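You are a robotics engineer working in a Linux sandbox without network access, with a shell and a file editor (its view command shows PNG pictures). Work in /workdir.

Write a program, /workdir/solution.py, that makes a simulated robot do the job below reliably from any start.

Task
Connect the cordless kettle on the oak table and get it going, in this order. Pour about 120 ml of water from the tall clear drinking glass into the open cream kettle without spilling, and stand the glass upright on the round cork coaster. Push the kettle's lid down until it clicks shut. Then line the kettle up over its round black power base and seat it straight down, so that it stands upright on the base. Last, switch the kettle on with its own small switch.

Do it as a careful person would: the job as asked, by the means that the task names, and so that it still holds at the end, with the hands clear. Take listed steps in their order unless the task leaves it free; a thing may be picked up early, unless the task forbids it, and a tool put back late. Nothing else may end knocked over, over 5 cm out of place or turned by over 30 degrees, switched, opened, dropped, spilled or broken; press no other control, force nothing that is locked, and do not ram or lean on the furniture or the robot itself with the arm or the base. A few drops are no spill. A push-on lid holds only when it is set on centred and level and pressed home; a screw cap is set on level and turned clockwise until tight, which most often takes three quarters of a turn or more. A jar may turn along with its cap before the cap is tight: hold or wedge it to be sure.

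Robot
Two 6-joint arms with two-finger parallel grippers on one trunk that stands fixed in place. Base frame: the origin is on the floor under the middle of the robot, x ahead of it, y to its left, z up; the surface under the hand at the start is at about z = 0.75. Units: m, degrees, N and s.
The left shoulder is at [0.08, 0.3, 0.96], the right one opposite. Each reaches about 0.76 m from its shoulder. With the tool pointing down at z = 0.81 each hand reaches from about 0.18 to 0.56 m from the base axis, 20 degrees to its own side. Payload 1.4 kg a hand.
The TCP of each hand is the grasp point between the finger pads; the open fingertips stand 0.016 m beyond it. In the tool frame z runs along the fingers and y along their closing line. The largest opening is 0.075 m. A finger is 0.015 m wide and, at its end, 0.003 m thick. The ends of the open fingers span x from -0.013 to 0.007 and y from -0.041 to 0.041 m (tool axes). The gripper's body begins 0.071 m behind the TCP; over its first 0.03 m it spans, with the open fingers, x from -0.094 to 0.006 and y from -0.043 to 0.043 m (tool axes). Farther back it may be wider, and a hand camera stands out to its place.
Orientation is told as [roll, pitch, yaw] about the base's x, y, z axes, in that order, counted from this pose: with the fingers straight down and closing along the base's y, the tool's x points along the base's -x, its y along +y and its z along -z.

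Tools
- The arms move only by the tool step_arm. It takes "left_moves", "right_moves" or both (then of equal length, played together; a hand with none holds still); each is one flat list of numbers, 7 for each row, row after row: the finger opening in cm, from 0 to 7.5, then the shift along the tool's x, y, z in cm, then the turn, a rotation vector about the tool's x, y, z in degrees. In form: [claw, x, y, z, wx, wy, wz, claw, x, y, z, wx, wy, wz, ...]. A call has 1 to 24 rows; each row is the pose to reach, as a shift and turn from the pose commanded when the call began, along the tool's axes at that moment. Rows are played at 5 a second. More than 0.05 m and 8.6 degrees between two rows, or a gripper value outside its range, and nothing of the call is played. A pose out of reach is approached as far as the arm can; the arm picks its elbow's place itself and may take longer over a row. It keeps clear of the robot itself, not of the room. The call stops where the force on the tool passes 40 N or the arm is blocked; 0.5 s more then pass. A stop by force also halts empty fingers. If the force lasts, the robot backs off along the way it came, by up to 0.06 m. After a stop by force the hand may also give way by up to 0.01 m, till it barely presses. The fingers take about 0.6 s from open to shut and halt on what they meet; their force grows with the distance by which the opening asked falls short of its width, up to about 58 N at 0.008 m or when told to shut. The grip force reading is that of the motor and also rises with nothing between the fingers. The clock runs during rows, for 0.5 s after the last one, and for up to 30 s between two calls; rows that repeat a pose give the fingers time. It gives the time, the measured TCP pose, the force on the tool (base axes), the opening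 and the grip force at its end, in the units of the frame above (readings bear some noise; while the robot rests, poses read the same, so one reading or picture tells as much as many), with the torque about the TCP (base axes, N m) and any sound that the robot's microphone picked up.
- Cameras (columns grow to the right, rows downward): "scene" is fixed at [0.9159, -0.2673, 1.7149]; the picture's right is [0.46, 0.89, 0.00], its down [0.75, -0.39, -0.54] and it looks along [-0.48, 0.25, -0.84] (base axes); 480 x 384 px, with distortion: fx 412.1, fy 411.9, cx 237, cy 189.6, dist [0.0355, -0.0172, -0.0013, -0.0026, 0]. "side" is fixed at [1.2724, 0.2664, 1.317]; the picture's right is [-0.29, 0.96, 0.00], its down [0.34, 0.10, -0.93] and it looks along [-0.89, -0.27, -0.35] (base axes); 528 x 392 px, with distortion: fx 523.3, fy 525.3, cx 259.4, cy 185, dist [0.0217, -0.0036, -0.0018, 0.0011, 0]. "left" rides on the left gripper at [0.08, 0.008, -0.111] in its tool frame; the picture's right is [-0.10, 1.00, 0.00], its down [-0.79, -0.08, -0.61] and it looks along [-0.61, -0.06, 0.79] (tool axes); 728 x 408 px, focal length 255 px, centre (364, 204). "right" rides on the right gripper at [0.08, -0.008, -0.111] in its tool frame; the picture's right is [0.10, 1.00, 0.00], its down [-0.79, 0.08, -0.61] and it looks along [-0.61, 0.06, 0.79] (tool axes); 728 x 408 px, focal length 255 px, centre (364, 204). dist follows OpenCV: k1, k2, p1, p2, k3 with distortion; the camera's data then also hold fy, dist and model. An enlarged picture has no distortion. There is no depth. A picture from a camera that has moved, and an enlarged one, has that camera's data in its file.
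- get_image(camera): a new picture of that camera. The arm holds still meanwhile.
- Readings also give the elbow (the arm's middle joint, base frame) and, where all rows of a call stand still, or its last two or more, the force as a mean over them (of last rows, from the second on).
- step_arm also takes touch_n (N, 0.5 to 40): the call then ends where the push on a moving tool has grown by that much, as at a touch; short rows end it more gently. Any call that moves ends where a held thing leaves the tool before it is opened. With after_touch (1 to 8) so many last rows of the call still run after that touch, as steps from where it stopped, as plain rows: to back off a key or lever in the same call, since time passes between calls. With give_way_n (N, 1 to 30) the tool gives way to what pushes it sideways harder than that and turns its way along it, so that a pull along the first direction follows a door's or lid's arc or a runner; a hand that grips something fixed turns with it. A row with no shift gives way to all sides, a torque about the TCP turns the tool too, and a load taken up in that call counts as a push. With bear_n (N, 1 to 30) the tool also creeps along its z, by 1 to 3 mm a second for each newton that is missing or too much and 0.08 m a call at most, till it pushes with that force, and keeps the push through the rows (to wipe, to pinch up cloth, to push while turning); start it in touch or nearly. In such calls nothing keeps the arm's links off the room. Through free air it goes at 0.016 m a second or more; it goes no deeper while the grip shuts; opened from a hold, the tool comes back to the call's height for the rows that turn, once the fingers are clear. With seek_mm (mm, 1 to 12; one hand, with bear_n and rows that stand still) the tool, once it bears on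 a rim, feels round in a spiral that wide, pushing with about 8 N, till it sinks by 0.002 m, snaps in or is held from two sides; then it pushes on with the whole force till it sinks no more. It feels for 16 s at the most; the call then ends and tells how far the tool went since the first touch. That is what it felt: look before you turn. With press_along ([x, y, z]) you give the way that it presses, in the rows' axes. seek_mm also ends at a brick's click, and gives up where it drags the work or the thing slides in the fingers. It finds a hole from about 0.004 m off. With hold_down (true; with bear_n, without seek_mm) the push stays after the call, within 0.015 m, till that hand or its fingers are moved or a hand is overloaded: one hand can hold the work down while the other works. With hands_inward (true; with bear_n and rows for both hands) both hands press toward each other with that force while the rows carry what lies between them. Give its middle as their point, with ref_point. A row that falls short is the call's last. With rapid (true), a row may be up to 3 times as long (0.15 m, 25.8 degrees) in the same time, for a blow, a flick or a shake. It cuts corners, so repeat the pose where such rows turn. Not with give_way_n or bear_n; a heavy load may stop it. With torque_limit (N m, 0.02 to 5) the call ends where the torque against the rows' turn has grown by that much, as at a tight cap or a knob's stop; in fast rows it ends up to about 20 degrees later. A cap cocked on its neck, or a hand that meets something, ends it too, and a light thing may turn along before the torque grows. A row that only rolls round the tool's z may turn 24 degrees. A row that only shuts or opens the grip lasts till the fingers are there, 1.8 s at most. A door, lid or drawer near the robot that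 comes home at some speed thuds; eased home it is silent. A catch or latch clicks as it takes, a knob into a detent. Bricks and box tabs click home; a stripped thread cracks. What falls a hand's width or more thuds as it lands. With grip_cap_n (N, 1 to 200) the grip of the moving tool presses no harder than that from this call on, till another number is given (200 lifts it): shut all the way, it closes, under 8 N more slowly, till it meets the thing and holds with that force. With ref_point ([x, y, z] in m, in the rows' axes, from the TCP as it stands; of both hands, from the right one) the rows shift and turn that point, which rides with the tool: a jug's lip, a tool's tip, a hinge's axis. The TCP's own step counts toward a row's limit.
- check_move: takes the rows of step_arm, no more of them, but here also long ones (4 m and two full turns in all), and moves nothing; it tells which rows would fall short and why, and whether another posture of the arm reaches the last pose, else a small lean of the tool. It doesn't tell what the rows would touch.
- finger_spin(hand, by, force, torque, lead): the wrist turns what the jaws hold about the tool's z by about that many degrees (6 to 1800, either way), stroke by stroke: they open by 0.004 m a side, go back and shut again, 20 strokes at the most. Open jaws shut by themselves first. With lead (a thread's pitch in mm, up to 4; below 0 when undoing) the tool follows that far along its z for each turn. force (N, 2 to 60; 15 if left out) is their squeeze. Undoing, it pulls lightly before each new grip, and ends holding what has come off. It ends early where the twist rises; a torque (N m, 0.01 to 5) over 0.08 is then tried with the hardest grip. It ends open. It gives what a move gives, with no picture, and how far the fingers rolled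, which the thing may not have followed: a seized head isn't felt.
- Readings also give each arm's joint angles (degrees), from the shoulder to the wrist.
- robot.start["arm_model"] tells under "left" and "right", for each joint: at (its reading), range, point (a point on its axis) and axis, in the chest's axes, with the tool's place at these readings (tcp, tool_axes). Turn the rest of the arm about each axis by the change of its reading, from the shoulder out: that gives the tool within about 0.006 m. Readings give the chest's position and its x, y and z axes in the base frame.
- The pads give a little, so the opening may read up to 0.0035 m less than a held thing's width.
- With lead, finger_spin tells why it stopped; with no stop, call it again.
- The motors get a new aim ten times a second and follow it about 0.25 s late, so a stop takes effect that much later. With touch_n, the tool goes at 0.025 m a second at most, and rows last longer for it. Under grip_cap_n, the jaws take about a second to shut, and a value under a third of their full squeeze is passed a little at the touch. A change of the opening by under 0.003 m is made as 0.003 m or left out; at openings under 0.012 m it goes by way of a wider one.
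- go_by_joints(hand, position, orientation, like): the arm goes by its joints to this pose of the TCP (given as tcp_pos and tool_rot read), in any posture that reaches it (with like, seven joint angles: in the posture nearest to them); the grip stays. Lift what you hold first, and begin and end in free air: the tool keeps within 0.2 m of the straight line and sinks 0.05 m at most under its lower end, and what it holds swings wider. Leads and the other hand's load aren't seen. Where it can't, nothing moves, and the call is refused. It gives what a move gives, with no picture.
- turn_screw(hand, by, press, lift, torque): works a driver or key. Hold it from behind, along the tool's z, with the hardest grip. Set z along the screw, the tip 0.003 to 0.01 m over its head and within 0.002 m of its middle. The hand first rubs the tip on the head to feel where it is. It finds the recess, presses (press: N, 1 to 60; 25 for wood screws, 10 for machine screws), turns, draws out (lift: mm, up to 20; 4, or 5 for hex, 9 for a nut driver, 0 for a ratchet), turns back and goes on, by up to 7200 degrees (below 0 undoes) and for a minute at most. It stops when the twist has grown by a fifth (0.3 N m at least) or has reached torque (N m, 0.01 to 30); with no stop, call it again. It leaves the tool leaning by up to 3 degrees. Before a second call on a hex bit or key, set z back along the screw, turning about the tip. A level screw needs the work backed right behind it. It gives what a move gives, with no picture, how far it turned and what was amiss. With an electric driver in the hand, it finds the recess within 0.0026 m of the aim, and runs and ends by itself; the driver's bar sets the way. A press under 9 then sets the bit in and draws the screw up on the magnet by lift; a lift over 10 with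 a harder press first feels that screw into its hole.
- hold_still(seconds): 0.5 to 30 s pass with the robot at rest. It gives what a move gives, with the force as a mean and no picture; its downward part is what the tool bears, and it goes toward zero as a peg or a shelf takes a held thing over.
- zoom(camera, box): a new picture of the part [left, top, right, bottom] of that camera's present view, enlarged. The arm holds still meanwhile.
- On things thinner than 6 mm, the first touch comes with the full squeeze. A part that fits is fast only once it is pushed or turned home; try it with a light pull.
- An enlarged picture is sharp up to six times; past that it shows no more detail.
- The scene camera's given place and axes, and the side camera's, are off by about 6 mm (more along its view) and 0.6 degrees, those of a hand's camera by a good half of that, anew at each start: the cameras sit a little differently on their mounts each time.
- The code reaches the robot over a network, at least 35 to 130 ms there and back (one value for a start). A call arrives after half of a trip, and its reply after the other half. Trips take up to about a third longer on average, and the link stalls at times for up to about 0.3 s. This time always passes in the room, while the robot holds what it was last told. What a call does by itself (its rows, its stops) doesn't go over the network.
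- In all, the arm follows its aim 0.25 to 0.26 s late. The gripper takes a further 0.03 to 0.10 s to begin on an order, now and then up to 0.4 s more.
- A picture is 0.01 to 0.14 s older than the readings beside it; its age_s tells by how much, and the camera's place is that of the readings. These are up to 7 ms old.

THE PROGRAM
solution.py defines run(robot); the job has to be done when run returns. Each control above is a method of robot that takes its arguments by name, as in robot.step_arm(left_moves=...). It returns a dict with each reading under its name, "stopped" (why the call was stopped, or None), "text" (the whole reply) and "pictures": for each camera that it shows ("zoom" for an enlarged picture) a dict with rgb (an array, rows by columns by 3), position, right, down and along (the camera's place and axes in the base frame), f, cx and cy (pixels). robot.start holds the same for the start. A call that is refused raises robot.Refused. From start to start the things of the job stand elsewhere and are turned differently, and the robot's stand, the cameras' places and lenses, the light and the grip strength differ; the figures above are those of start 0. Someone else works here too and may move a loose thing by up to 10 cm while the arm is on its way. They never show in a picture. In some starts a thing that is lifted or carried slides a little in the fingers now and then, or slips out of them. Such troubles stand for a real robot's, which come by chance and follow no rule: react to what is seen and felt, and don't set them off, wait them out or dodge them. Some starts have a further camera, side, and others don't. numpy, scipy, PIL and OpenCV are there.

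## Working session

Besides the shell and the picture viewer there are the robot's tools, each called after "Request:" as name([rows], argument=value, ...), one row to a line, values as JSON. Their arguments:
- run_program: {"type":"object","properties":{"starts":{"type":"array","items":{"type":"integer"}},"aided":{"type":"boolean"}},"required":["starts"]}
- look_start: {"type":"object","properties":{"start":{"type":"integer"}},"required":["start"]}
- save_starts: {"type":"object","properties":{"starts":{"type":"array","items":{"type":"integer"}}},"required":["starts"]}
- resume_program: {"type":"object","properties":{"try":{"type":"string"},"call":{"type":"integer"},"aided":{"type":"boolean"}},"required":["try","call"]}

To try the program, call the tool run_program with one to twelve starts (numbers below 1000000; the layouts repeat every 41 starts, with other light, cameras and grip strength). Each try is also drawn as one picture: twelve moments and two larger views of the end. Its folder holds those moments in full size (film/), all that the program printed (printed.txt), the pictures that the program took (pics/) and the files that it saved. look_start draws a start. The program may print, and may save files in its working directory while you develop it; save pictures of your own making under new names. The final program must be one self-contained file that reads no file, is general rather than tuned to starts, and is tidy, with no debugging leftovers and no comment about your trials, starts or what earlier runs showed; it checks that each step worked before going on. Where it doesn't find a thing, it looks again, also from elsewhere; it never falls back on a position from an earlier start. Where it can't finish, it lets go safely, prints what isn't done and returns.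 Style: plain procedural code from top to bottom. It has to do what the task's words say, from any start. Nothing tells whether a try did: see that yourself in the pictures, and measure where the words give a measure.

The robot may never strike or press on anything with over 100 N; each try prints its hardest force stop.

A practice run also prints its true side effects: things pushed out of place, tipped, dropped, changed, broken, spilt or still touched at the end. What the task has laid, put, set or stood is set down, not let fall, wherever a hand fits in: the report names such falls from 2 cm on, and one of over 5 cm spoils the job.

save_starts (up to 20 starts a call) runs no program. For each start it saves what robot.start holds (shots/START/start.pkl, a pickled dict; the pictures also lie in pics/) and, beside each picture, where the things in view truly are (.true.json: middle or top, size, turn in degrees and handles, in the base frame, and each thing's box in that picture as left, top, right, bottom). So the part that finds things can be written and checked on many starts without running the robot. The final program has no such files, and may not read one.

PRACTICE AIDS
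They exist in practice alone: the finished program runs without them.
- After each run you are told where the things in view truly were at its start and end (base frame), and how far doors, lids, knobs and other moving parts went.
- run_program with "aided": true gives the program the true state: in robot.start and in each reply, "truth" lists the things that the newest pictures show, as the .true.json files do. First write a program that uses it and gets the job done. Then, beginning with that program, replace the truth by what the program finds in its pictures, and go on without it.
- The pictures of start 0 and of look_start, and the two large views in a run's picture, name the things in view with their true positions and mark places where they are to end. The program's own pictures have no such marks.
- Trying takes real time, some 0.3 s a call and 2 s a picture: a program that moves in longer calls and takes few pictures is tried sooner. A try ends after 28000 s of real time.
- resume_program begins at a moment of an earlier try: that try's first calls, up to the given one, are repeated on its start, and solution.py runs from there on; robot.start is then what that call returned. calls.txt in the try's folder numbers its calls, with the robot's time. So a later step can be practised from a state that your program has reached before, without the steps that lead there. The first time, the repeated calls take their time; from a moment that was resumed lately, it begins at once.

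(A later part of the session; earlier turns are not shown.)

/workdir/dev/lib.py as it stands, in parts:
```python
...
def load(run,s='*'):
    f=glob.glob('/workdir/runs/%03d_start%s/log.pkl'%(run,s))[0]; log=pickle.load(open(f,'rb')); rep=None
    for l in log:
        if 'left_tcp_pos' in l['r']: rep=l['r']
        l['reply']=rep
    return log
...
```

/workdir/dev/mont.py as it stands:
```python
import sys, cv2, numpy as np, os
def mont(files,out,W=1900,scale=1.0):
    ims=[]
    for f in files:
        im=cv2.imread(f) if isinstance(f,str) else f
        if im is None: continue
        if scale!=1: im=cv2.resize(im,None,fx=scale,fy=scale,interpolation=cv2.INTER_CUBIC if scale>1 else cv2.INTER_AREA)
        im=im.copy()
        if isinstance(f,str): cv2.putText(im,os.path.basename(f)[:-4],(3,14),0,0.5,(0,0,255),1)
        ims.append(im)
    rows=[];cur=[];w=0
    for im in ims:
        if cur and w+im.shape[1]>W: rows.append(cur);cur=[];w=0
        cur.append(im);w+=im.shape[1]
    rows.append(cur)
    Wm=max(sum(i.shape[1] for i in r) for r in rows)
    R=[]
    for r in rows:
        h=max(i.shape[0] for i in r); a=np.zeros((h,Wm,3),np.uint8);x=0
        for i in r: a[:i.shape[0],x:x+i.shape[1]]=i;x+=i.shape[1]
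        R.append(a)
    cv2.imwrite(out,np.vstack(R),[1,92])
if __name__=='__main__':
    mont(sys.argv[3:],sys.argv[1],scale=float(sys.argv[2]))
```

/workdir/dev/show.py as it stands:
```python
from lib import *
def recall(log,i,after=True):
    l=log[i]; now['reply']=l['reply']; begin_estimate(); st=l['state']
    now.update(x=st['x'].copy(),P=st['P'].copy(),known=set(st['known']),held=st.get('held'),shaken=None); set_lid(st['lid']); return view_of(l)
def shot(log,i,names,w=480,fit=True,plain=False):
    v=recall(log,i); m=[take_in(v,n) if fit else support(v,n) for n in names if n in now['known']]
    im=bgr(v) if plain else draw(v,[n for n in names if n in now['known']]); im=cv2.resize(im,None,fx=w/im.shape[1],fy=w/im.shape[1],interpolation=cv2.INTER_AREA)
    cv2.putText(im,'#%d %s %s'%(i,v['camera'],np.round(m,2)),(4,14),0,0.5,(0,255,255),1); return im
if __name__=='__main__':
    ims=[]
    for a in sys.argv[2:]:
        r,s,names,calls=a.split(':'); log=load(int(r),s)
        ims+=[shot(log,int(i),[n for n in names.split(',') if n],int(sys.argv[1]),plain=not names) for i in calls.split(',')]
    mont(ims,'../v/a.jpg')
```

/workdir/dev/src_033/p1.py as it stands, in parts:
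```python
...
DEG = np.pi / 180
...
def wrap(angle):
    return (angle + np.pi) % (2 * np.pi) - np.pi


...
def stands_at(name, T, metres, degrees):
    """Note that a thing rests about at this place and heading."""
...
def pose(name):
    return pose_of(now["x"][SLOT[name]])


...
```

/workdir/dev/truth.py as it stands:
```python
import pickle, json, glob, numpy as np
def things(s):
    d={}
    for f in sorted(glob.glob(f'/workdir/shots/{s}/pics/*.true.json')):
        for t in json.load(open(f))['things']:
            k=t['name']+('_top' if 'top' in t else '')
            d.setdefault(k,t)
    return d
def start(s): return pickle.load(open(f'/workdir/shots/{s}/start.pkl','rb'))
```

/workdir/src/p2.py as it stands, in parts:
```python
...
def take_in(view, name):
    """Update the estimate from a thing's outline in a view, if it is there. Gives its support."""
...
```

```bash
cd /workdir; ls -la --time-style=full-iso runs/042_start56/pics | tail -8; ls -la --time-style=full-iso runs/042_start5[3-7]/printed.txt runs/042_start41/printed.txt; cat runs/042_start56/calls.txt | tr '\n' ';'; cat src/p2.py
```

```text
-rw-r--r-- 1 agent agent    200 1970-01-01 00:00:00.000000000 +0000 035_left.json
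-rw-r--r-- 1 agent agent 472040 1970-01-01 00:00:00.000000000 +0000 035_left.png
-rw-r--r-- 1 agent agent    200 1970-01-01 00:00:00.000000000 +0000 037_left.json
-rw-r--r-- 1 agent agent 468901 1970-01-01 00:00:00.000000000 +0000 037_left.png
-rw-r--r-- 1 agent agent    198 1970-01-01 00:00:00.000000000 +0000 044_left.json
-rw-r--r-- 1 agent agent 489533 1970-01-01 00:00:00.000000000 +0000 044_left.png
-rw-r--r-- 1 agent agent    199 1970-01-01 00:00:00.000000000 +0000 045_zoom.json
-rw-r--r-- 1 agent agent 475194 1970-01-01 00:00:00.000000000 +0000 045_zoom.png
-rw-r--r-- 1 agent agent 242 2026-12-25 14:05:35.362503951 +0000 runs/042_start41/printed.txt
-rw-r--r-- 1 agent agent  77 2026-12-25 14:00:06.945845135 +0000 runs/042_start53/printed.txt
-rw-r--r-- 1 agent agent  78 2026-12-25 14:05:45.467265579 +0000 runs/042_start54/printed.txt
-rw-r--r-- 1 agent agent 245 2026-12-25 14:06:23.046219807 +0000 runs/042_start55/printed.txt
-rw-r--r-- 1 agent agent   0 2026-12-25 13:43:50.622075209 +0000 runs/042_start56/printed.txt
-rw-r--r-- 1 agent agent  78 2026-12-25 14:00:51.641847020 +0000 runs/042_start57/printed.txt
1 1.5 s step_arm;2 2.9 s step_arm;3 3.6 s go_by_joints;4 5.6 s step_arm;5 7.3 s step_arm;6 8.7 s step_arm;7 9.5 s go_by_joints;8 11.7 s step_arm;9 13.1 s step_arm;10 14.3 s step_arm;11 14.4 s get_image;12 14.7 s get_image;13 14.9 s zoom;14 15.1 s zoom;15 15.2 s zoom;16 15.2 s zoom;17 15.3 s zoom;18 35.2 s zoom;19 35.2 s zoom;20 35.4 s zoom;21 35.5 s zoom;22 38.0 s zoom;23 42.3 s step_arm;24 45.3 s step_arm;25 45.3 s get_image;26 47.1 s step_arm;27 48.5 s step_arm;28 48.6 s get_image;29 50.6 s step_arm;30 50.6 s get_image;31 52.6 s step_arm;32 52.7 s get_image;33 54.4 s step_arm;34 55.6 s step_arm;35 59.3 s step_arm;36 63.1 s step_arm;37 63.2 s get_image;38 63.3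 s zoom;
# ---------------------------------------------------------------- pictures

def make_view(camera, picture):
    T = at(*picture["position"])
    T[:3, :3] = Rotation.from_matrix(np.array([picture[k] for k in ("right", "down", "along")]).T).as_matrix()
    view = {"camera": camera, "rgb": np.asarray(picture["rgb"], np.float32), "given": T, "maps": {},
            "f": np.array([picture["f"], picture.get("fy", picture["f"])]), "dist": picture.get("dist"),
            "centre": np.array([picture["cx"], picture["cy"]]) - 0.5,
            "joints": {hand: read_joints(hand) for hand in HANDS}}
    if camera in HANDS:
        view["mount"] = inv(links(camera, read_joints(camera))[3]) @ T
    view["free"] = free_of_robot(view)
    return view


def camera_pose(view, x=None):
    x = now["x"] if x is None else x
    camera, errors = view["camera"], x[..., SLOT[view["camera"]]]
    if camera not in HANDS:
        return view["given"] @ pose_of(errors) @ pose_of(x[..., SLOT["shake"]])
    tool = stand(camera, x) @ links(camera, view["joints"][camera] + errors[..., :6])[3]
    return tool @ view["mount"] @ pose_of(errors[..., 12:]) @ pose_of(x[..., SLOT["shake"]])


def to_pixels(view, points):
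    """Pixels of points that are given in the camera's frame."""
    xy = points[..., :2] / np.maximum(points[..., 2:], 1e-3)
    if view["dist"] is not None:
        k1, k2, p1, p2, k3 = view["dist"]
        x, y = xy[..., 0], xy[..., 1]
        r2 = np.minimum(x * x + y * y, 1.5)
        k = 1 + r2 * (k1 + r2 * (k2 + r2 * k3))
        xy = np.stack([x * k + 2 * p1 * x * y + p2 * (r2 + 2 * x * x),
                       y * k + p1 * (r2 + 2 * y * y) + 2 * p2 * x * y], -1)
    return xy * view["f"] + view["centre"]


def project(view, points):
    return to_pixels(view, place(inv(camera_pose(view)), points))


def sample(image, uv):
    flat = np.clip(uv, -9, 9999).astype(np.float32).reshape(len(uv), -1, 2)
    chunks = [cv2.remap(image, flat[i:i + 30000], None, cv2.INTER_LINEAR) for i in range(0, len(flat), 30000)]
    return np.concatenate(chunks).reshape(uv.shape[:-1] + image.shape[2:])


def free_of_robot(view):
    """Marks the pixels of a new view that show neither arm and are not at its border."""
    free = np.zeros(view["rgb"].shape[:2], np.uint8)
    free[3:-3, 3:-3] = 1
    to_camera = inv(camera_pose(view))
    for hand in HANDS:
        centres, radii = arm_balls(hand, true_joints(hand))
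        centres = place(to_camera, centres)
        for centre, uv, radius in zip(centres, to_pixels(view, centres), radii):
            if centre[2] > 2 * radius + 0.02 and np.abs(uv).max() < 3000:
                cv2.circle(free, (int(uv[0]), int(uv[1])), int(view["f"][0] * radius / centre[2]) + 2, 0, -1)
        palm = np.vstack([PALM[:, :3], [(0.012, -0.03, -0.053), (0.012, 0.03, -0.053)]])
        for points in [finger_points(read_opening(hand), side) for side in (-1, 1)] + [palm]:
            points = place(to_camera @ tool_pose(hand), points)
            if points[:, 2].min() > 0.02:
                polygon = cv2.convexHull(to_pixels(view, points).astype(np.int32))
                cv2.fillConvexPoly(free, polygon, 0)
                cv2.polylines(free, [polygon], True, 0, 9)
    return free


def silhouette(corners, eye, step):
    """Points along the outline of a convex part as seen from the eye, and their outward normals."""
    middle = corners.mean(0)
    along = unit(middle - eye)
    across = unit(np.cross(along, [0.01, 0.02, 1]))
    rays = (corners - eye) @ np.array([across, np.cross(along, across), along]).T
    order = cv2.convexHull((rays[:, :2] / np.maximum(rays[:, 2:], 1e-3)).astype(np.float32), returnPoints=False)
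    loop = corners[np.r_[order.ravel(), order.ravel()[0]]]
    lengths = np.r_[0, np.cumsum(np.linalg.norm(np.diff(unit(loop - eye), axis=0), axis=1))]
    marks = np.arange(0.5 * step, lengths[-1] * np.linalg.norm(middle - eye), step) / np.linalg.norm(middle - eye)
    i = np.clip(np.searchsorted(lengths, marks) - 1, 0, len(loop) - 2)
    edges = loop[i + 1] - loop[i]
    points = loop[i] + edges * ((marks - lengths[i]) / (lengths[i + 1] - lengths[i] + 1e-12))[:, None]
    normals = unit(np.cross(edges, points - eye))
    return points, normals * np.sign(np.sum(normals * (points - middle), 1))[:, None]


def ray_entry(planes, eye, rays):
    """The share of each ray at which it enters a convex part; infinite where it misses."""
    slope = rays @ planes[:, :3].T
    share = -(planes[:, :3] @ eye + planes[:, 3]) / np.where(np.abs(slope) < 1e-12, 1e-12, slope)
    enter, leave = np.where(slope < 0, share, 0).max(1), np.where(slope >= 0, share, np.inf).min(1)
    return np.where(enter < leave, enter, np.inf)


def outline(name, T, eye, step=0.005):
    """The edges that a thing at T shows to the eye: points and normals in its frame, and shades."""
    own_eye = place(inv(T), eye[None])[0]
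    pieces = [silhouette(corners, own_eye, step) for corners, _, _ in now["parts"][name]]
    points, normals = np.vstack([p for p, _ in pieces]), np.vstack([n for _, n in pieces])
    shades = np.concatenate([np.full(len(p), shade) for (p, _), (_, _, shade) in zip(pieces, now["parts"][name])])
    beside = place(T, points + 0.0012 * normals)
    black = (shades == DARK) | (shades == MARK)
    seen = np.ones(len(points), bool)
    for other, U in [(name, T)] + [(other, pose(other)) for other in now["known"] - {name}]:
        local = place(inv(U), np.vstack([eye, beside]))
        for _, planes, shade in now["parts"][other]:
            if shade < CLEAR or (shade == CLEAR and other != name):
                entry = ray_entry(planes, local[0], local[1:] - local[0])
                seen &= (entry > 0.985) & ~(black & (shade == DARK) & np.isfinite(entry))
    seen &= (shades != CLEAR) | (points[:, 2] < 0.169)
    seen &= (shades != WHITE) | (points[:, 2] > 0.024)
    if name == "kettle":
        seen &= ~((shades == CREAM) & (points[:, 2] > 0.178)) & ~((shades == MARK) & (points[:, 0] < -0.045))
    return points[seen], normals[seen], shades[seen]


def finger_outline():
    """The edges of the wide open fingertips as their own camera sees them."""
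    corners = FINGER_EDGE + [0, WIDEST / 2, 0]
    shares = np.linspace(0.1, 0.9, 6)[:, None, None]
    points = (corners[:-1] + shares * np.diff(corners, axis=0)).reshape(-1, 3)
    normals = unit(np.cross(np.tile(np.diff(corners, axis=0), (6, 1)), points - CAMERA_SPOT))
    mirror = [1, -1, 1]
    return np.vstack([points, points * mirror]), np.vstack([normals, normals * mirror]), np.full(2 * len(points), GREY)


def picture_maps(view, blur):
    """Maps of brightness gradient, of edge direction and of how well each shade fits the colour.

    In an overexposed picture dark things look grey, and light things vanish where it is all white.
    """
    if blur not in view["maps"]:
        logs = np.log(view["rgb"] + 20)
        light, warmth = logs.mean(-1), logs[..., 0] - logs[..., 2]
        smooth = cv2.GaussianBlur(np.dstack([light, 1.5 * warmth, 2.5 * (logs[..., 1] - light)]), (0, 0), blur)
        gx, gy = [cv2.Sobel(smooth, cv2.CV_32F, *order) * (blur / 3) for order in ((1, 0), (0, 1))]
        xx, yy, xy = [cv2.GaussianBlur((a * b).sum(-1), (0, 0), blur) for a, b in ((gx, gx), (gy, gy), (gx, gy))]
        bright = np.clip((light - 4.3) / 0.3, 0, 1)
        glare = np.mean(view["rgb"].max(-1) > 253)
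        white = cv2.erode(np.uint8(view["rgb"].min(-1) > 248), np.ones((7, 7)))
        fits = np.dstack([(4.95 + 0.7 * glare - light) / 0.35, np.minimum(bright, (0.55 - warmth) / 0.15),
                          np.minimum(bright, (warmth - 0.22) / 0.15), np.minimum(bright, (0.33 - warmth) / 0.15)])
        fits = cv2.dilate(cv2.GaussianBlur(np.clip(fits, 0, 1), (0, 0), 0.7), np.ones((2 * int(blur) + 1,) * 2))
        view["maps"][blur] = (np.dstack([gx[..., 0], gy[..., 0], xx - yy, 2 * xy]),
                              np.dstack([xx + yy, view["free"], white]), fits)
    return view["maps"][blur]


def edge_scores(view, uv, normals, shades, blur):
    """How well each outline point lies on an edge of its kind (up to 1), and whether it is in view."""
    first, second, fits = picture_maps(view, blur)
    normals = normals.astype(np.float32)
    g, (energy, free, white) = sample(first, uv), np.moveaxis(sample(second, uv), -1, 0)
    nx, ny = normals[..., 0], normals[..., 1]
    lined_up = (g[..., 2] * (nx * nx - ny * ny) + g[..., 3] * (2 * nx * ny)) / (energy + 0.03 ** 2)
    lined_up = lined_up * np.where(lined_up > 0, (1 + lined_up) / 2, np.float32(0.4))
    shades = np.where(shades == MARK, DARK, shades)
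    free = free * (1 - white * ~np.isin(shades, (DARK, GREY)))
    rise = np.tanh((g[..., 0] * nx + g[..., 1] * ny) / 0.3) * np.maximum(lined_up, 0.2)
    fit = sample(fits, uv - 2 * normals)[..., np.arange(len(shades)), np.minimum(shades, WHITE)]
    fit = np.where(shades >= CLEAR, 1, fit)
    return (fit * np.where(np.isin(shades, (DARK, GREY)), rise, lined_up) - 0.4 * (1 - fit)) * free, free


def in_camera(view, name, x):
    if name == "fingers":
        return inv(view["mount"] @ pose_of(x[..., SLOT[view["camera"]]][..., 12:]))
    return inv(camera_pose(view, x)) @ pose_of(x[..., SLOT[name]])


def trace(view, name):
    """Pixels, normals and shades of a thing's outline in a view, and how the pixels follow the estimate."""
    points, normals, shades = finger_outline() if name == "fingers" else outline(
        name, pose(name), camera_pose(view)[:3, 3])
    T = in_camera(view, name, now["x"] + np.vstack([np.zeros(SIZE), 1e-5 * np.eye(SIZE)]))
    spots = place(T, points)
    uv = to_pixels(view, spots)
    near = (spots[0, :, 2] > 0.03) & ((uv[0] > -25) & (uv[0] < np.array(view["free"].shape[::-1]) + 25)).all(1)
    normals = normals @ T[0, :3, :3].T
    return (uv[0, near], unit(normals[near, :2]), shades[near],
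            np.moveaxis((uv[1:, near] - uv[0, near]) / 1e-5, 0, -1), view["f"][0] / spots[0, near, 2])


def search_nearby(view, name):
    """Move the estimate, within its uncertainty, to where a thing's outline best lies on edges."""
    uv, normals, shades, J, _ = [a[::2] for a in trace(view, name)]
    root = np.linalg.cholesky(now["P"] + 1e-14 * np.eye(SIZE))
    _, sizes, ways = np.linalg.svd((J @ root).reshape(-1, SIZE) / np.sqrt(len(uv)), full_matrices=False)
    ways, sizes = root @ ways[sizes > 0.8].T, sizes[sizes > 0.8]
    if len(sizes) == 0:
        return
    moves = (J @ ways).reshape(-1, len(sizes)).astype(np.float32)
    random = np.random.default_rng(0)
    tries = random.normal(size=(int(np.clip(5 * np.prod(1 + sizes / 1.5), 200, 12000)), len(sizes))) * 1.2
    tries[0] = 0
    for blur, scatter in ((2.5, 3.0), (2.5, 2.0), (1.2, 1.2), (1.2, 0.7), (1.2, 0)):
        shifted = uv.astype(np.float32) + (tries.astype(np.float32) @ moves.T).reshape(len(tries), -1, 2)
        scores = edge_scores(view, shifted, normals, shades, blur)[0].sum(1) - 0.3 * np.sum(tries ** 2, 1)
        best = tries[np.argsort(-scores)[:25]]
        steps = random.normal(size=(25, 30, len(sizes))) * np.minimum(scatter / sizes, 0.5)
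        tries = np.vstack([best, (best[:, None] + steps).reshape(-1, len(sizes))])
    now["x"] = now["x"] + ways @ tries[0]


def nearest_edges(view, uv, normals, shades, reach):
    """For each outline point, the distance along its normal to the best edge; NaN without one."""
    offsets = np.arange(-reach - 1.5, reach + 1.6, 0.5)
    sideways = np.array([-1.5, 0, 1.5])[:, None] * normals[:, None, None, ::-1] * [1, -1]
    spots = uv[:, None, None] + offsets[:, None, None] * normals[:, None, None] + sideways
    colours = sample(cv2.GaussianBlur(view["rgb"], (0, 0), 0.7), spots).mean(2)
    steps = colours[:, 3:-1] - colours[:, 1:-3]
    rise = steps.mean(-1)
    change = np.linalg.norm(steps, axis=-1) / 1.7 + 1.5 * np.linalg.norm(steps - rise[..., None], axis=-1)
    dark = np.isin(shades, (DARK, MARK, GREY))[:, None]
    edge = np.where(dark, rise, change)
    strength = np.where(dark, rise * 60 / (colours.mean(-1)[:, :-4] + 20), change)
    peak = (edge[:, 1:-1] >= edge[:, :-2]) & (edge[:, 1:-1] >= edge[:, 2:]) & (strength[:, 1:-1] > 3)
    merit = peak * np.minimum(strength, 20 + 0.1 * strength)[:, 1:-1] * np.exp(-(offsets[3:-3] / reach) ** 2)
    rows, best = np.arange(len(uv)), merit.argmax(1)
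    a, b, c = [edge[rows, best + i] for i in range(3)]
    found = offsets[3:-3][best] + 0.5 * np.clip(0.5 * (a - c) / np.minimum(a - 2 * b + c, -1e-6), -0.5, 0.5)
    return np.where((merit[rows, best] > 0) & (sample(view["free"], uv[:, None])[:, 0] > 0), found, np.nan)


def fit_outline(view, name, prior):
    """Fit the estimate to the edges near a thing's outline; gives the covariance that goes with it."""
    covariance = now["P"]
    for reach in (5, 3, 3):
        uv, normals, shades, J, scale = trace(view, name)
        if len(uv) < 10:
            break
        sigma = np.hypot(0.4, scale * np.choose(shades, [0.4, 0.5, 0.6, 10, 1, 0.7, 0.7, 0.2]) / 1000)
        gap = nearest_edges(view, uv, normals, shades, reach)
        good = np.isfinite(gap)
        H = np.sum(J * normals[..., None], 1)[good] / sigma[good, None]
        gap = gap[good] / sigma[good]
        step = np.zeros(SIZE)
        for _ in range(6):
            weights = 1 / (1 + ((gap - H @ step) / (0.5 * reach)) ** 2) ** 2 / 9
            covariance = np.linalg.solve(np.eye(SIZE) + now["P"] @ (H.T * weights) @ H, now["P"])
            step = prior - now["x"] + covariance @ (H.T @ (weights * (gap - H @ (prior - now["x"]))))
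        now["x"] = now["x"] + step
    return (covariance + covariance.T) / 2


LEAST_SUPPORT = {"kettle": 0.4, "base": 0.45, "coaster": 0.3, "glass": 0.25, "bowl": 0.3, "fingers": 0.42}
SURE, FOUND = 0.08, 0.15


def outline_scores(view, name):
    """The edge scores and the shades of those points of a thing's outline that are in view."""
    uv, normals, shades, _, _ = trace(view, name)
    if len(uv) < 25:
        return np.zeros(0), np.zeros(0)
    scores, free = edge_scores(view, uv[None], normals, shades, 1.2)
    return scores[0, free[0] > 0], shades[free[0] > 0]


def support(view, name):
    """By how much a thing's outline lies on edges better than is needed; 0 if too little of it is in view."""
    scores, shades = outline_scores(view, name)
    if len(scores) < (60 if name == "kettle" else 25):
        return 0.0
    on_rim = scores[shades == RIM]
    return min(scores.mean(), on_rim.mean() if len(on_rim) > 12 else 1) - LEAST_SUPPORT[name]


def take_in(view, name):
    """Update the estimate from a thing's outline in a view, if it is there. Gives its support."""
    if now["shaken"] is not view:
        forget("shake", 0, spread(0.0012, 0.2) if view["camera"] in HANDS else spread(0.0003, 0.02))
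        now["shaken"] = view
    if len(trace(view, name)[0]) < 25:
        return 0.0
    prior = now["x"]
    search_nearby(view, name)
    covariance = fit_outline(view, name, prior)
    merit = support(view, name)
    now["x"], now["P"] = (now["x"], covariance) if merit > 0 else (prior, now["P"])
    # The side camera looks across other things on the table, so what it does not see counts for little.
    return max(merit, -0.05) if view["camera"] == "side" else merit


def has_room(name, poses):
    """Whether a thing could stand at each of these poses: the glass and the coaster cannot be inside the others."""
    others = now["known"] & {"kettle", "base"} if name in ("glass", "coaster") else []
    return np.all([from_thing(other, pose(other), poses[:, :3, 3] + [0, 0, 0.015]) > 0.018 for other in others], 0)


def place_scores(view, name, x, y, yaw, blur):
    """Summed edge scores, and the count of points in view, of a thing standing at each of these near places."""
    camera = camera_pose(view)
    middle = np.argmin(np.hypot(x - x.mean(), y - y.mean()))
    facing = np.arctan2(camera[1, 3] - y, camera[0, 3] - x)
    poses = resting(name, x, y, yaw if name == "kettle" else facing)
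    points, normals, shades = outline(name, poses[middle], camera[:3, 3], 0.01 if name == "kettle" else 0.007)
    if len(points) < 5:
        return 0 * x, 0 * x
    T = inv(camera) @ poses
    uv = to_pixels(view, place(T, points).astype(np.float32))
    scores, free = edge_scores(view, uv, unit((normals @ T[middle, :3, :3].T)[:, :2]), shades, blur)
    return scores.sum(1), free.sum(1)


def best_place(views, name, x, y, yaw, blur):
    scores, counts = np.sum([place_scores(view, name, x, y, yaw, blur) for view in views], 0)
    scores = np.where(has_room(name, at(x, y, TABLE)), scores / (counts + 10 + 10 * len(views)), -1)
    return scores.max(), x[scores.argmax()], y[scores.argmax()], yaw


def search_table(views, name, low, high):
    """The pose between two corners of the table at which a thing best fits all the views."""
    step, tile, turn = (0.008, 0.16, 15 * DEG) if name == "kettle" else (0.004, 0.072, 2 * np.pi)
    corners = grid(np.arange(low[0], high[0], tile), np.arange(low[1], high[1], tile), np.arange(0, 6.2, turn))
    rough = [best_place(views, name, *grid(x + np.arange(0, tile, step), y + np.arange(0, tile, step)), yaw,
                        1.2 if name == "glass" else 2.5) for x, y, yaw in zip(*corners)]
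    near = np.linspace(-step, step, 9)
    _, x, y, yaw = max(best_place(views, name, *grid(x + near, y + near), yaw + more, 1.2)
                       for _, x, y, yaw in sorted(rough)[-6:]
                       for more in (np.arange(-2, 3) * turn / 4 if name == "kettle" else [0]))
    return at(x, y, TABLE) @ rot(2, yaw)


def find(name, views, low, high):
    """Search the views for a thing, and keep the place that most of them bear out; tells whether there is one."""
    before, known = snapshot(), name in now["known"]
    groups = [[view for view in views if view["camera"] == camera] for camera in ("scene", "side", *HANDS)]
    groups = [[]] * known + [group for group in groups if group] + [views]
    tried, best = [], (FOUND, before)
    for group in groups:
        restore(before)
        T = search_table(group, name, low, high) if group else pose(name)
        if name != "kettle":
            T = at(*T[:3, 3]) @ rot(2, yaw_of(pose(name)))
        if any(unlike(T, other) < 0.02 for other in tried):
            continue
        stands_at(name, T, 0.012, 5)
        rest = [view for view in views if not any(view is other for other in group)]
        merits = [take_in(view, name) for view in group + rest]
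        if not has_room(name, pose(name)[None]):
            continue
        if min(merits) >= 0:
            tried.append(pose(name))
        best = max(best, (sum(merits), snapshot()), key=lambda entry: entry[0])
        if min(merits) >= 0 and sum(merit > SURE for merit in merits) >= np.clip(len(views) - 1, 2, 4):
            break
    restore(best[1])
    if best[0] == FOUND and not known:
        now["known"].discard(name)
    return best[0] > FOUND


def ring_pixels(view, radius, heights, level):
    """Pixels and outward normals of rings in the glass, and how far each normal points up the glass."""
    G = pose("glass")
    ring = rings((radius, 0), count=72)
    ring[:, 2] = -level * ring[:, :2] @ G[2, :2] / G[2, 2]
    uv = project(view, place(G @ at(z=heights), ring))
    normals = unit((np.roll(uv, 1, 1) - np.roll(uv, -1, 1))[..., ::-1] * [1, -1])
    normals *= np.sign(np.sum(normals * (uv - uv.mean(1, keepdims=True)), -1, keepdims=True))
    return uv, normals, np.sum(normals * unit(uv[-1] - uv[0]), -1)


def mean_in_view(scores, free, weights):
    return np.sum(scores * free * weights, 1) / np.maximum(np.sum(free * weights, 1), 0.5 * weights.sum(1))


def clearest(heights, scores):
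    """The height at which the scores peak, and by how much they pass those at any other."""
    near = np.abs(heights - heights[scores.argmax()]) < 0.006
    peak = near * np.maximum(scores - 0.7 * scores.max(), 0) + 1e-9
    return np.average(heights, weights=peak), scores.max() - np.max(scores[~near], initial=0.1)


def rim_between_fingers(view, lowest, highest):
    """The height at which the holding hand's camera shows the glass's rim, and how clearly.

    The rim is a thin dark line with the same colour on both sides, unlike the edges of things behind the glass.
    """
    heights = np.arange(lowest, highest, 0.0005)
    uv, normals, up = ring_pixels(view, 0.029, heights, False)
    logs = cv2.GaussianBlur(np.log(view["rgb"] + 20), (0, 0), 0.6)
    scores = []
    for aside in np.arange(-3, 4, 1.5):
        inside, on, outside = [sample(logs, uv + [aside, 0] + k * normals) for k in (-2, 0, 2)]
        darker = np.maximum(np.minimum(inside.mean(-1), outside.mean(-1)) - on.mean(-1), 0)
        alike = np.abs(inside - outside).max(-1) < 0.06
        scores.append(np.average(alike * np.tanh(darker / 0.02), 1, np.maximum(-up, 0)))
    return clearest(heights, np.max(scores, 0))


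def water_level(view, lowest, highest):
    """The height of the water over the glass's foot, taken from the rim if that shows, and how clear it is.

    The surface shows as a disc that is greener and darker than what lies beyond its far and near edges.
    """
    if take_in(view, "glass") <= 0:
        return 0.0, -1.0
    heights = GLASS_HEIGHT + np.arange(-0.012, 0.012, 0.00025)
    uv, normals, up = ring_pixels(view, 0.029, heights, False)
    rim, rim_clear = clearest(heights, mean_in_view(*edge_scores(view, uv, normals, np.full(72, RIM), 1.2), up ** 2))
    heights = np.arange(lowest, highest, 0.00025)
    uv, normals, up = ring_pixels(view, BORE - 0.0003, heights, True)
    logs = cv2.GaussianBlur(np.log(view["rgb"] + 20), (0, 0), 0.8)
    steps = np.mean([sample(logs, uv + k * normals) - sample(logs, uv - k * normals) for k in (1.5, 2.5)], 0)
    scores = 0.7 * np.tanh((steps[..., 0] - steps[..., 1]) / 0.02) + 0.3 * np.tanh(steps.mean(-1) / 0.06)
    arcs = [mean_in_view(scores, sample(view["free"], uv), np.maximum(side * up, 0)) for side in (-1, 1)]
    water, clear = clearest(heights, np.minimum(*arcs))
    if rim_clear > 0.12 + 20 * abs(rim - GLASS_HEIGHT):
        return water - rim + GLASS_HEIGHT, clear
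    return water, 0.6 * clear
```

```bash
cd /workdir/dev; cat > t_mem.py <<'E'
from lib import *
import resource, tracemalloc
rss=lambda: resource.getrusage(resource.RUSAGE_SELF).ru_maxrss//1024
print('import',rss())
log=load(42,57); print('log',rss())
idx=[i for i,l in enumerate(log) if l['r'].get('pictures') and i>22][:14]
tracemalloc.start()
for i in idx:
    v=recall(log,i); stands_at('kettle',pose('kettle'),0.012,7); tracemalloc.reset_peak(); t=time.process_time(); m=take_in(v,'kettle')
    print(i,v['camera'],v['rgb'].shape,round(m,2),'peak MB',tracemalloc.get_traced_memory()[1]>>20,'held',tracemalloc.get_traced_memory()[0]>>20,'%.2fs'%(time.process_time()-t))
print(rss())
E
python t_mem.py
```

```text
import 85
log 128Traceback (most recent call last):
  File "/workdir/dev/t_mem.py", line 9, in <module>
    v=recall(log,i); stands_at('kettle',pose('kettle'),0.012,7); tracemalloc.reset_peak(); t=time.process_time(); m=take_in(v,'kettle')
      ^^^^^^
NameError: name 'recall' is not defined. Did you mean: 'call'?
```

```bash
cd /workdir/dev; sed -i 's/from lib import \*/from show import */' t_mem.py; python t_mem.py
```

```text
import 85
log 129
24 left (408, 728, 3) 0.38 peak MB 69 held 37 0.64s
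26 left (408, 728, 3) 0.35 peak MB 119 held 37 0.63s
28 left (408, 728, 3) 0.35 peak MB 119 held 37 0.66s
30 left (408, 728, 3) 0.03 peak MB 127 held 37 0.59s
31 right (408, 728, 3) 0.31 peak MB 70 held 37 0.67s
35 left (408, 728, 3) 0.04 peak MB 130 held 37 0.73s
36 right (408, 728, 3) 0.31 peak MB 69 held 37 0.68s
40 left (408, 728, 3) 0.31 peak MB 113 held 37 0.66s
41 right (408, 728, 3) 0.32 peak MB 69 held 37 0.68s
45 left (408, 728, 3) 0.27 peak MB 70 held 37 0.77s
47 left (408, 728, 3) 0.23 peak MB 71 held 37 0.76s
49 left (408, 728, 3) 0.32 peak MB 98 held 37 0.83s
51 left (408, 728, 3) 0.28 peak MB 159 held 37 0.97s
55 left (408, 728, 3) 0.22 peak MB 147 held 37 0.86s
330
```

```bash
cd /workdir; cat runs/042_start55/printed.txt; grep -n "grasp left kettle grip \[ *[78]" runs/042_start55/trace.txt | cut -c1-80; awk '/grasp left kettle grip \[ *[78]/{f=1} f' runs/042_start55/trace.txt | grep -E "carry W 0|observe_held|let_go|RAISED|observe kettle|observe base|find" | cut -c1-215 | head -70
```

```text
Poured about 123 ml.
Trouble with seating the kettle on its base: the kettle is not seated on its base.
Trouble with seating the kettle on its base: the kettle is not seated on its base.
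All steps are done.
calls 333 sim 429.8 real 1355 cpu 100
107:#179 262s grasp left kettle grip [ 79.   1. 133.] down 52.1 roll -1.1 w 0.02
144:#239 330s grasp left kettle grip [ 72.   1. 134.] down 51.7 roll 0.1 w 0.020
173:#288 383s grasp left kettle grip [ 72.  -1. 134.] down 51.8 roll 0.5 w 0.020
#182 265s observe_held le:0.17 ri:0.32 grip [ 80.   1. 134.] down 52.3 roll -1.0 w 0.0200 est [0.473 0.029 0.779] y91 t1.6 | true err [-2. -0.] foot 0.772 y91 t2.0 age 0
#187 271s observe_held le:0.40 ri:0.42 sc:0.37 si:0.38 grip [ 79.   1. 134.] down 51.7 roll -0.9 w 0.0200 est [0.426 0.404 0.805] y-111 t0.7 | true err [-3.  1.] foot 0.804 y-111 t1.0 age 0
#187 271s observe base 0mm le:0.00 ri:0.34 sc:0.36 si:0.42 est [0.428 0.411 0.75 ] y0 t0.0 | true err [-3.  0.] foot 0.750 y-111 t0.0 age 0
#192 274s observe_held le:0.40 ri:0.42 sc:0.37 si:0.36 grip [ 79.   1. 133.] down 51.8 roll -1.0 w 0.0200 est [0.428 0.412 0.804] y-109 t0.4 | true err [-3.  1.] foot 0.803 y-109 t0.0 age 0
#192 274s observe base 0mm le:0.00 ri:0.35 sc:0.36 si:0.41 est [0.428 0.411 0.75 ] y0 t0.0 | true err [-3.  0.] foot 0.750 y-111 t0.0 age 0
#193 279s carry W 0.0 lag 2mm est [0.432 0.415 0.772] y-110 t0.7 | true err [-3. -1.] foot 0.770 y-110 t1.0 age 0
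#197 279s observe_held le:0.50 ri:0.40 sc:0.39 si:0.34 grip [ 80.   1. 133.] down 52.0 roll -1.1 w 0.0200 est [0.433 0.418 0.774] y-110 t1.2 | true err [-2.  1.] foot 0.770 y-110 t1.0 age 0
#197 279s observe base 0mm le:0.22 ri:0.32 sc:0.33 si:0.39 est [0.428 0.411 0.75 ] y0 t0.0 | true err [-3.  0.] foot 0.750 y-111 t0.0 age 0
#203 285s observe_held le:0.42 ri:0.39 sc:0.37 si:0.37 grip [ 79.   1. 134.] down 51.6 roll -1.1 w 0.0200 est [0.422 0.41  0.797] y-110 t1.0 | true err [-3.  1.] foot 0.794 y-110 t1.0 age 0
#203 285s observe base 0mm le:0.00 ri:0.35 sc:0.37 si:0.41 est [0.428 0.412 0.75 ] y0 t0.0 | true err [-3.  1.] foot 0.750 y-111 t0.0 age 0
#204 290s carry W 0.0 lag 8mm est [0.424 0.404 0.771] y-110 t0.4 | true err [-3. -1.] foot 0.771 y-110 t1.0 age 0
#208 290s observe_held le:0.49 ri:0.43 sc:0.40 si:0.35 grip [ 80.   1. 133.] down 52.0 roll -1.2 w 0.0200 est [0.425 0.407 0.774] y-110 t0.7 | true err [-3.  0.] foot 0.771 y-110 t1.0 age 0
#208 290s observe base 0mm le:0.24 ri:0.30 sc:0.35 si:0.40 est [0.428 0.412 0.75 ] y-0 t0.0 | true err [-3.  1.] foot 0.750 y-111 t0.0 age 0
#211 296s let_go 
#215 296s observe base 1mm le:0.16 ri:0.31 sc:0.35 si:0.39 est [0.429 0.412 0.75 ] y-0 t0.0 | true err [-2.  0.] foot 0.750 y-111 t0.0 age 0
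#215 296s observe kettle 3mm le:0.34 ri:0.33 sc:0.40 si:0.43 est [0.425 0.408 0.772] y-111 t5.6 | true err [-4.  0.] foot 0.759 y-111 t6.0 age 0
#226 306s find kettle True le:0.39 ri:0.36 ri:0.00 sc:0.00 sc:0.35 si:0.42 si:0.38 est [0.426 0.407 0.773] y-110 t5.7 | true err [-3. -1.] foot 0.759 y-111 t6.0 age 0
#226 306s find base True le:0.00 ri:0.35 ri:0.00 sc:0.00 sc:0.38 si:0.42 si:0.42 est [0.429 0.412 0.75 ] y-0 t0.0 | true err [-2.  0.] foot 0.750 y-111 t0.0 age 0
#226 306s find coaster True le:0.48 ri:0.36 ri:0.40 sc:0.29 sc:0.00 si:0.42 si:0.00 est [ 0.568 -0.248  0.75 ] y-0 t0.0 | true err [-3.  1.] foot 0.750 y-95 t0.0 age 0
#226 306s find glass True si:-0.05 le:-0.01 ri:0.23 ri:-0.01 sc:0.41 sc:0.37 si:0.08 si:0.10 est [ 0.567 -0.245  0.756] y-38 t0.0 | true err [-2.  1.] foot 0.756 y-140 t0.0 age 0
#229 317s observe kettle 1mm le:0.42 est [0.425 0.407 0.773] y-110 t5.7 | true err [-3. -1.] foot 0.759 y-111 t6.0 age 0
#231 320s observe kettle 0mm le:0.34 est [0.426 0.407 0.773] y-110 t5.7 | true err [-3. -1.] foot 0.759 y-111 t6.0 age 0
#233 323s observe kettle 2mm le:0.36 est [0.425 0.408 0.773] y-111 t5.7 | true err [-3.  1.] foot 0.759 y-111 t6.0 age 0
#235 324s observe kettle 1mm le:0.45 est [0.425 0.409 0.773] y-111 t5.6 | true err [-3.  1.] foot 0.759 y-111 t6.0 age 0
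#242 332s observe_held le:0.38 ri:0.29 grip [ 78.   0. 134.] down 50.9 roll -0.5 w 0.0200 est [0.422 0.414 0.81 ] y-111 t1.5 | true err [-3.  2.] foot 0.805 y-111 t2.0 age 0
#247 335s observe_held le:0.40 ri:0.33 sc:0.38 si:0.35 grip [ 79.   0. 134.] down 50.7 roll -0.5 w 0.0200 est [0.426 0.41  0.797] y-110 t1.4 | true err [-2.  1.] foot 0.795 y-110 t1.0 age 0
#247 335s observe base 3mm le:0.00 ri:0.35 sc:0.36 si:0.41 est [0.43  0.415 0.75 ] y-0 t0.0 | true err [-3. -0.] foot 0.750 y-112 t0.0 age 0
#252 337s observe_held le:0.40 ri:0.35 sc:0.38 si:0.36 grip [ 78.   0. 134.] down 50.7 roll -0.6 w 0.0200 est [0.43  0.411 0.8  ] y-110 t0.4 | true err [-3.  1.] foot 0.799 y-110 t0.0 age 0
#252 337s observe base 0mm le:0.00 ri:0.37 sc:0.33 si:0.41 est [0.43  0.415 0.75 ] y-0 t0.0 | true err [-3.  0.] foot 0.750 y-112 t0.0 age 0
#253 342s carry W 0.0 lag 6mm est [0.431 0.414 0.77 ] y-110 t0.2 | true err [-4. -2.] foot 0.771 y-110 t1.0 age 0
#257 342s observe_held le:0.49 ri:0.36 sc:0.41 si:0.33 grip [ 79.   0. 134.] down 51.0 roll -0.6 w 0.0200 est [0.433 0.417 0.773] y-110 t0.5 | true err [-3.  0.] foot 0.771 y-110 t1.0 age 0
#257 342s observe base 0mm le:0.23 ri:0.31 sc:0.35 si:0.41 est [0.43  0.415 0.75 ] y-0 t0.0 | true err [-3.  0.] foot 0.750 y-112 t0.0 age 0
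#260 349s let_go 
#264 349s observe base 0mm le:0.00 ri:0.30 sc:0.33 si:0.39 est [0.43  0.415 0.75 ] y-0 t0.0 | true err [-3.  0.] foot 0.750 y-112 t0.0 age 0
#264 349s observe kettle 2mm le:0.32 ri:0.25 sc:0.40 si:0.41 est [0.433 0.418 0.773] y-111 t6.4 | true err [-3.  1.] foot 0.758 y-110 t6.0 age 0
#275 359s find kettle True le:0.38 ri:0.38 ri:0.00 sc:0.00 sc:0.36 si:0.42 si:0.39 est [0.433 0.416 0.774] y-110 t6.3 | true err [-2. -1.] foot 0.758 y-110 t6.0 age 0
#275 359s find base True le:0.00 ri:0.36 ri:0.00 sc:0.00 sc:0.38 si:0.42 si:0.42 est [0.43  0.415 0.75 ] y-0 t0.0 | true err [-3.  0.] foot 0.750 y-112 t0.0 age 0
#275 359s find coaster True le:0.46 ri:0.38 ri:0.41 sc:0.30 sc:0.00 si:0.42 si:0.00 est [ 0.568 -0.248  0.75 ] y-0 t0.0 | true err [-3.  1.] foot 0.750 y-95 t0.0 age 0
#275 359s find glass True si:-0.05 le:-0.03 ri:0.23 ri:0.26 sc:-0.20 sc:0.00 si:-0.05 si:-0.05 est [ 0.567 -0.244  0.756] y-38 t0.0 | true err [-2.  2.] foot 0.756 y-140 t0.0 age 0
#278 370s observe kettle 0mm le:0.41 est [0.433 0.416 0.774] y-110 t6.3 | true err [-2. -1.] foot 0.758 y-110 t6.0 age 0
#280 373s observe kettle 0mm le:0.33 est [0.433 0.417 0.774] y-110 t6.3 | true err [-2. -0.] foot 0.758 y-110 t6.0 age 0
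#282 375s observe kettle 2mm le:0.36 est [0.433 0.417 0.774] y-110 t6.3 | true err [-3.  1.] foot 0.758 y-110 t6.0 age 0
#284 377s observe kettle 1mm le:0.45 est [0.433 0.418 0.774] y-110 t6.3 | true err [-3.  1.] foot 0.758 y-110 t6.0 age 0
#291 385s observe_held le:0.36 ri:0.33 grip [ 78.  -1. 134.] down 51.2 roll -0.1 w 0.0202 est [0.428 0.422 0.811] y-111 t1.5 | true err [-3.  1.] foot 0.806 y-111 t2.0 age 0
#296 388s observe_held le:0.41 ri:0.34 sc:0.36 si:0.34 grip [ 79.  -1. 134.] down 50.7 roll 0.1 w 0.0202 est [0.425 0.414 0.799] y-110 t1.6 | true err [-2.  0.] foot 0.796 y-110 t2.0 age 0
#296 388s observe base 3mm le:0.00 ri:0.34 sc:0.38 si:0.42 est [0.431 0.418 0.75 ] y-0 t0.0 | true err [-3. -0.] foot 0.750 y-112 t0.0 age 0
#301 391s observe_held le:0.39 ri:0.36 sc:0.45 si:0.36 grip [ 79.  -1. 134.] down 50.8 roll 0.1 w 0.0202 est [0.433 0.414 0.8  ] y-106 t0.5 | true err [-3.  1.] foot 0.799 y-106 t1.0 age 0
#301 391s observe base 0mm le:0.00 ri:0.35 sc:0.36 si:0.40 est [0.431 0.418 0.75 ] y-0 t0.0 | true err [-3.  0.] foot 0.750 y-112 t0.0 age 0
#302 396s carry W 0.0 lag 5mm est [0.435 0.415 0.77 ] y-105 t0.6 | true err [-3. -1.] foot 0.771 y-105 t1.0 age 0
#306 396s observe_held le:0.49 ri:0.37 sc:0.45 si:0.32 grip [ 79.  -1. 134.] down 51.1 roll -0.0 w 0.0200 est [0.436 0.417 0.773] y-105 t0.6 | true err [-3.  0.] foot 0.771 y-105 t1.0 age 0
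#306 396s observe base 0mm le:0.19 ri:0.28 sc:0.37 si:0.39 est [0.431 0.418 0.75 ] y-0 t0.0 | true err [-3.  0.] foot 0.750 y-112 t0.0 age 0
#309 402s let_go 
#313 402s observe base 0mm le:0.00 ri:0.29 sc:0.39 si:0.40 est [0.431 0.418 0.75 ] y-0 t0.0 | true err [-3.  0.] foot 0.750 y-112 t0.0 age 0
#313 402s observe kettle 1mm le:0.35 ri:0.29 sc:0.43 si:0.41 est [0.436 0.416 0.773] y-105 t0.9 | true err [-3. -0.] foot 0.770 y-105 t1.0 age 0
#317 408s observe kettle 1mm le:0.27 est [0.436 0.417 0.773] y-105 t0.9 | true err [-3.  0.] foot 0.770 y-105 t1.0 age 0
#319 410s observe kettle 1mm le:0.33 est [0.435 0.417 0.773] y-105 t0.9 | true err [-4.  1.] foot 0.770 y-105 t1.0 age 0
#321 412s observe kettle 1mm le:0.41 est [0.435 0.418 0.773] y-105 t0.9 | true err [-4.  1.] foot 0.770 y-105 t1.0 age 0
```

```bash
cd /workdir/dev; python - <<'E'
from lib import *
for n in range(41):
    th=things(n)
    if 'kettle base' not in th: continue
    b=th['kettle base']; p=th.get('kettle plug'); c=th.get('kettle base cord')
    if p is None: print(n,'no plug'); continue
    d=np.array(p['centre'][:2])-b['centre'][:2]
    rel=wrap(np.arctan2(d[1],d[0])-b['yaw']*DEG)/DEG
    print(n,np.round(b['centre'][:2],3),'yaw',round(b['yaw']),'plug',np.round(p['centre'],2),'rel %.0f'%rel, 'cord', c and (np.round(c['centre'],3).tolist(),np.round(c['size'],2).tolist()))
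E
python show.py 640 42:55::175,177 2>&1 | tail -1; grep -n "observe base" ../runs/042_start55/trace.txt | head -2 | cut -c1-80
```

```text
KeyError: 'P'
99:#165 249s observe base 1mm ri:0.26 est [0.427 0.412 0.75 ] y0 t0.0 | true err
113:#187 271s observe base 0mm le:0.00 ri:0.34 sc:0.36 si:0.42 est [0.428 0.411 Traceback (most recent call last):
  File "<stdin>", line 9, in <module>
KeyError: 'size'
```

```bash
cd /workdir/dev; python - <<'E'
from lib import *
print(things(0)['kettle base cord']); print(things(0)['kettle base'])
for n in range(41):
    th=things(n)
    if 'kettle base' not in th: continue
    b=th['kettle base']; p=th.get('kettle plug'); c=th.get('kettle base cord')
    if p is None: print(n,'no plug'); continue
    d=np.array(p['centre'][:2])-b['centre'][:2]
    rel=wrap(np.arctan2(d[1],d[0])-b['yaw']*DEG)/DEG
    print(n,np.round(b['centre'][:2],3),'yaw',round(b['yaw']),'plug',np.round(p['centre'],2),'rel %.0f'%rel)
E
python show.py 640 42:55::165,187 2>&1 | tail -1
```

```text
{'name': 'kettle base cord', 'centre': [0.451, 0.4, 0.79], 'corners': [[0.42, 0.496, 0.853], [0.506, 0.305, 0.76], [0.514, 0.311, 0.753], [0.42, 0.497, 0.86]], 'top_z': 0.86, 'box': [381, 141, 661, 207]}
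{'name': 'kettle base', 'centre': [0.431, 0.361, 0.761], 'size': [0.179, 0.179, 0.023], 'yaw': -53.0, 'tilt': 0, 'foot_top_z': [0.75, 0.773], 'box': [338, 43, 533, 224]}
0 [0.431 0.361] yaw -53 plug [0.42 0.51 0.89] rel 147
1 [0.428 0.279] yaw 98 plug [0.32 0.46 0.89] rel 23
2 [0.371 0.207] yaw -6 plug [0.37 0.46 0.89] rel 96
3 [0.431 0.411] yaw -150 plug [0.42 0.56 0.89] rel -116
4 [0.491 0.348] yaw 58 plug [0.47 0.51 0.89] rel 39
5 [0.602 0.279] yaw 102 plug [0.52 0.46 0.89] rel 13
6 [0.473 0.271] yaw 95 plug [0.47 0.51 0.89] rel -4
7 [0.434 0.288] yaw 50 plug [0.32 0.51 0.89] rel 67
8 [0.545 0.313] yaw 65 plug [0.42 0.56 0.89] rel 52
9 [0.512 0.257] yaw 33 plug [0.42 0.46 0.89] rel 82
10 [0.535 0.26 ] yaw 11 plug [0.47 0.51 0.89] rel 94
11 [0.44  0.253] yaw 61 plug [0.42 0.46 0.89] rel 35
12 [0.538 0.299] yaw -146 plug [0.42 0.46 0.89] rel -87
13 [0.549 0.238] yaw 142 plug [0.52 0.46 0.89] rel -44
14 [0.431 0.411] yaw -111 plug [0.42 0.56 0.89] rel -155
15 [0.458 0.318] yaw -162 plug [0.42 0.46 0.89] rel -93
16 [0.443 0.325] yaw 13 plug [0.32 0.56 0.89] rel 105
17 no plug
18 [0.544 0.295] yaw 96 plug [0.52 0.46 0.89] rel 2
19 [0.398 0.327] yaw -166 plug [0.37 0.51 0.89] rel -95
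20 [0.531 0.311] yaw -105 plug [0.52 0.46 0.89] rel -161
21 [0.495 0.259] yaw -164 plug [0.42 0.46 0.89] rel -85
22 [0.424 0.23 ] yaw -7 plug [0.37 0.51 0.89] rel 108
23 [0.486 0.306] yaw 180 plug [0.37 0.51 0.89] rel -60
24 [0.453 0.382] yaw 154 plug [0.37 0.56 0.89] rel -39
25 [0.481 0.361] yaw -89 plug [0.47 0.51 0.89] rel -177
26 [0.484 0.281] yaw 17 plug [0.42 0.46 0.89] rel 93
27 [0.498 0.28 ] yaw 166 plug [0.37 0.51 0.89] rel -47
28 [0.503 0.34 ] yaw -170 plug [0.37 0.51 0.89] rel -62
29 no plug
30 [0.381 0.411] yaw 66 plug [0.37 0.56 0.89] rel 28
31 [0.531 0.311] yaw -103 plug [0.52 0.46 0.89] rel -163
32 [0.516 0.254] yaw 162 plug [0.42 0.46 0.89] rel -47
33 [0.452 0.348] yaw 3 plug [0.37 0.51 0.89] rel 114
34 [0.398 0.276] yaw 114 plug [0.37 0.51 0.89] rel -17
35 [0.44  0.246] yaw 99 plug [0.42 0.56 0.89] rel -5
36 [0.519 0.401] yaw -174 plug [0.42 0.56 0.89] rel -64
37 [0.524 0.286] yaw 28 plug [0.47 0.51 0.89] rel 76
38 [0.431 0.411] yaw -33 plug [0.42 0.56 0.89] rel 127
39 [0.409 0.366] yaw -4 plug [0.37 0.56 0.89] rel 105
```

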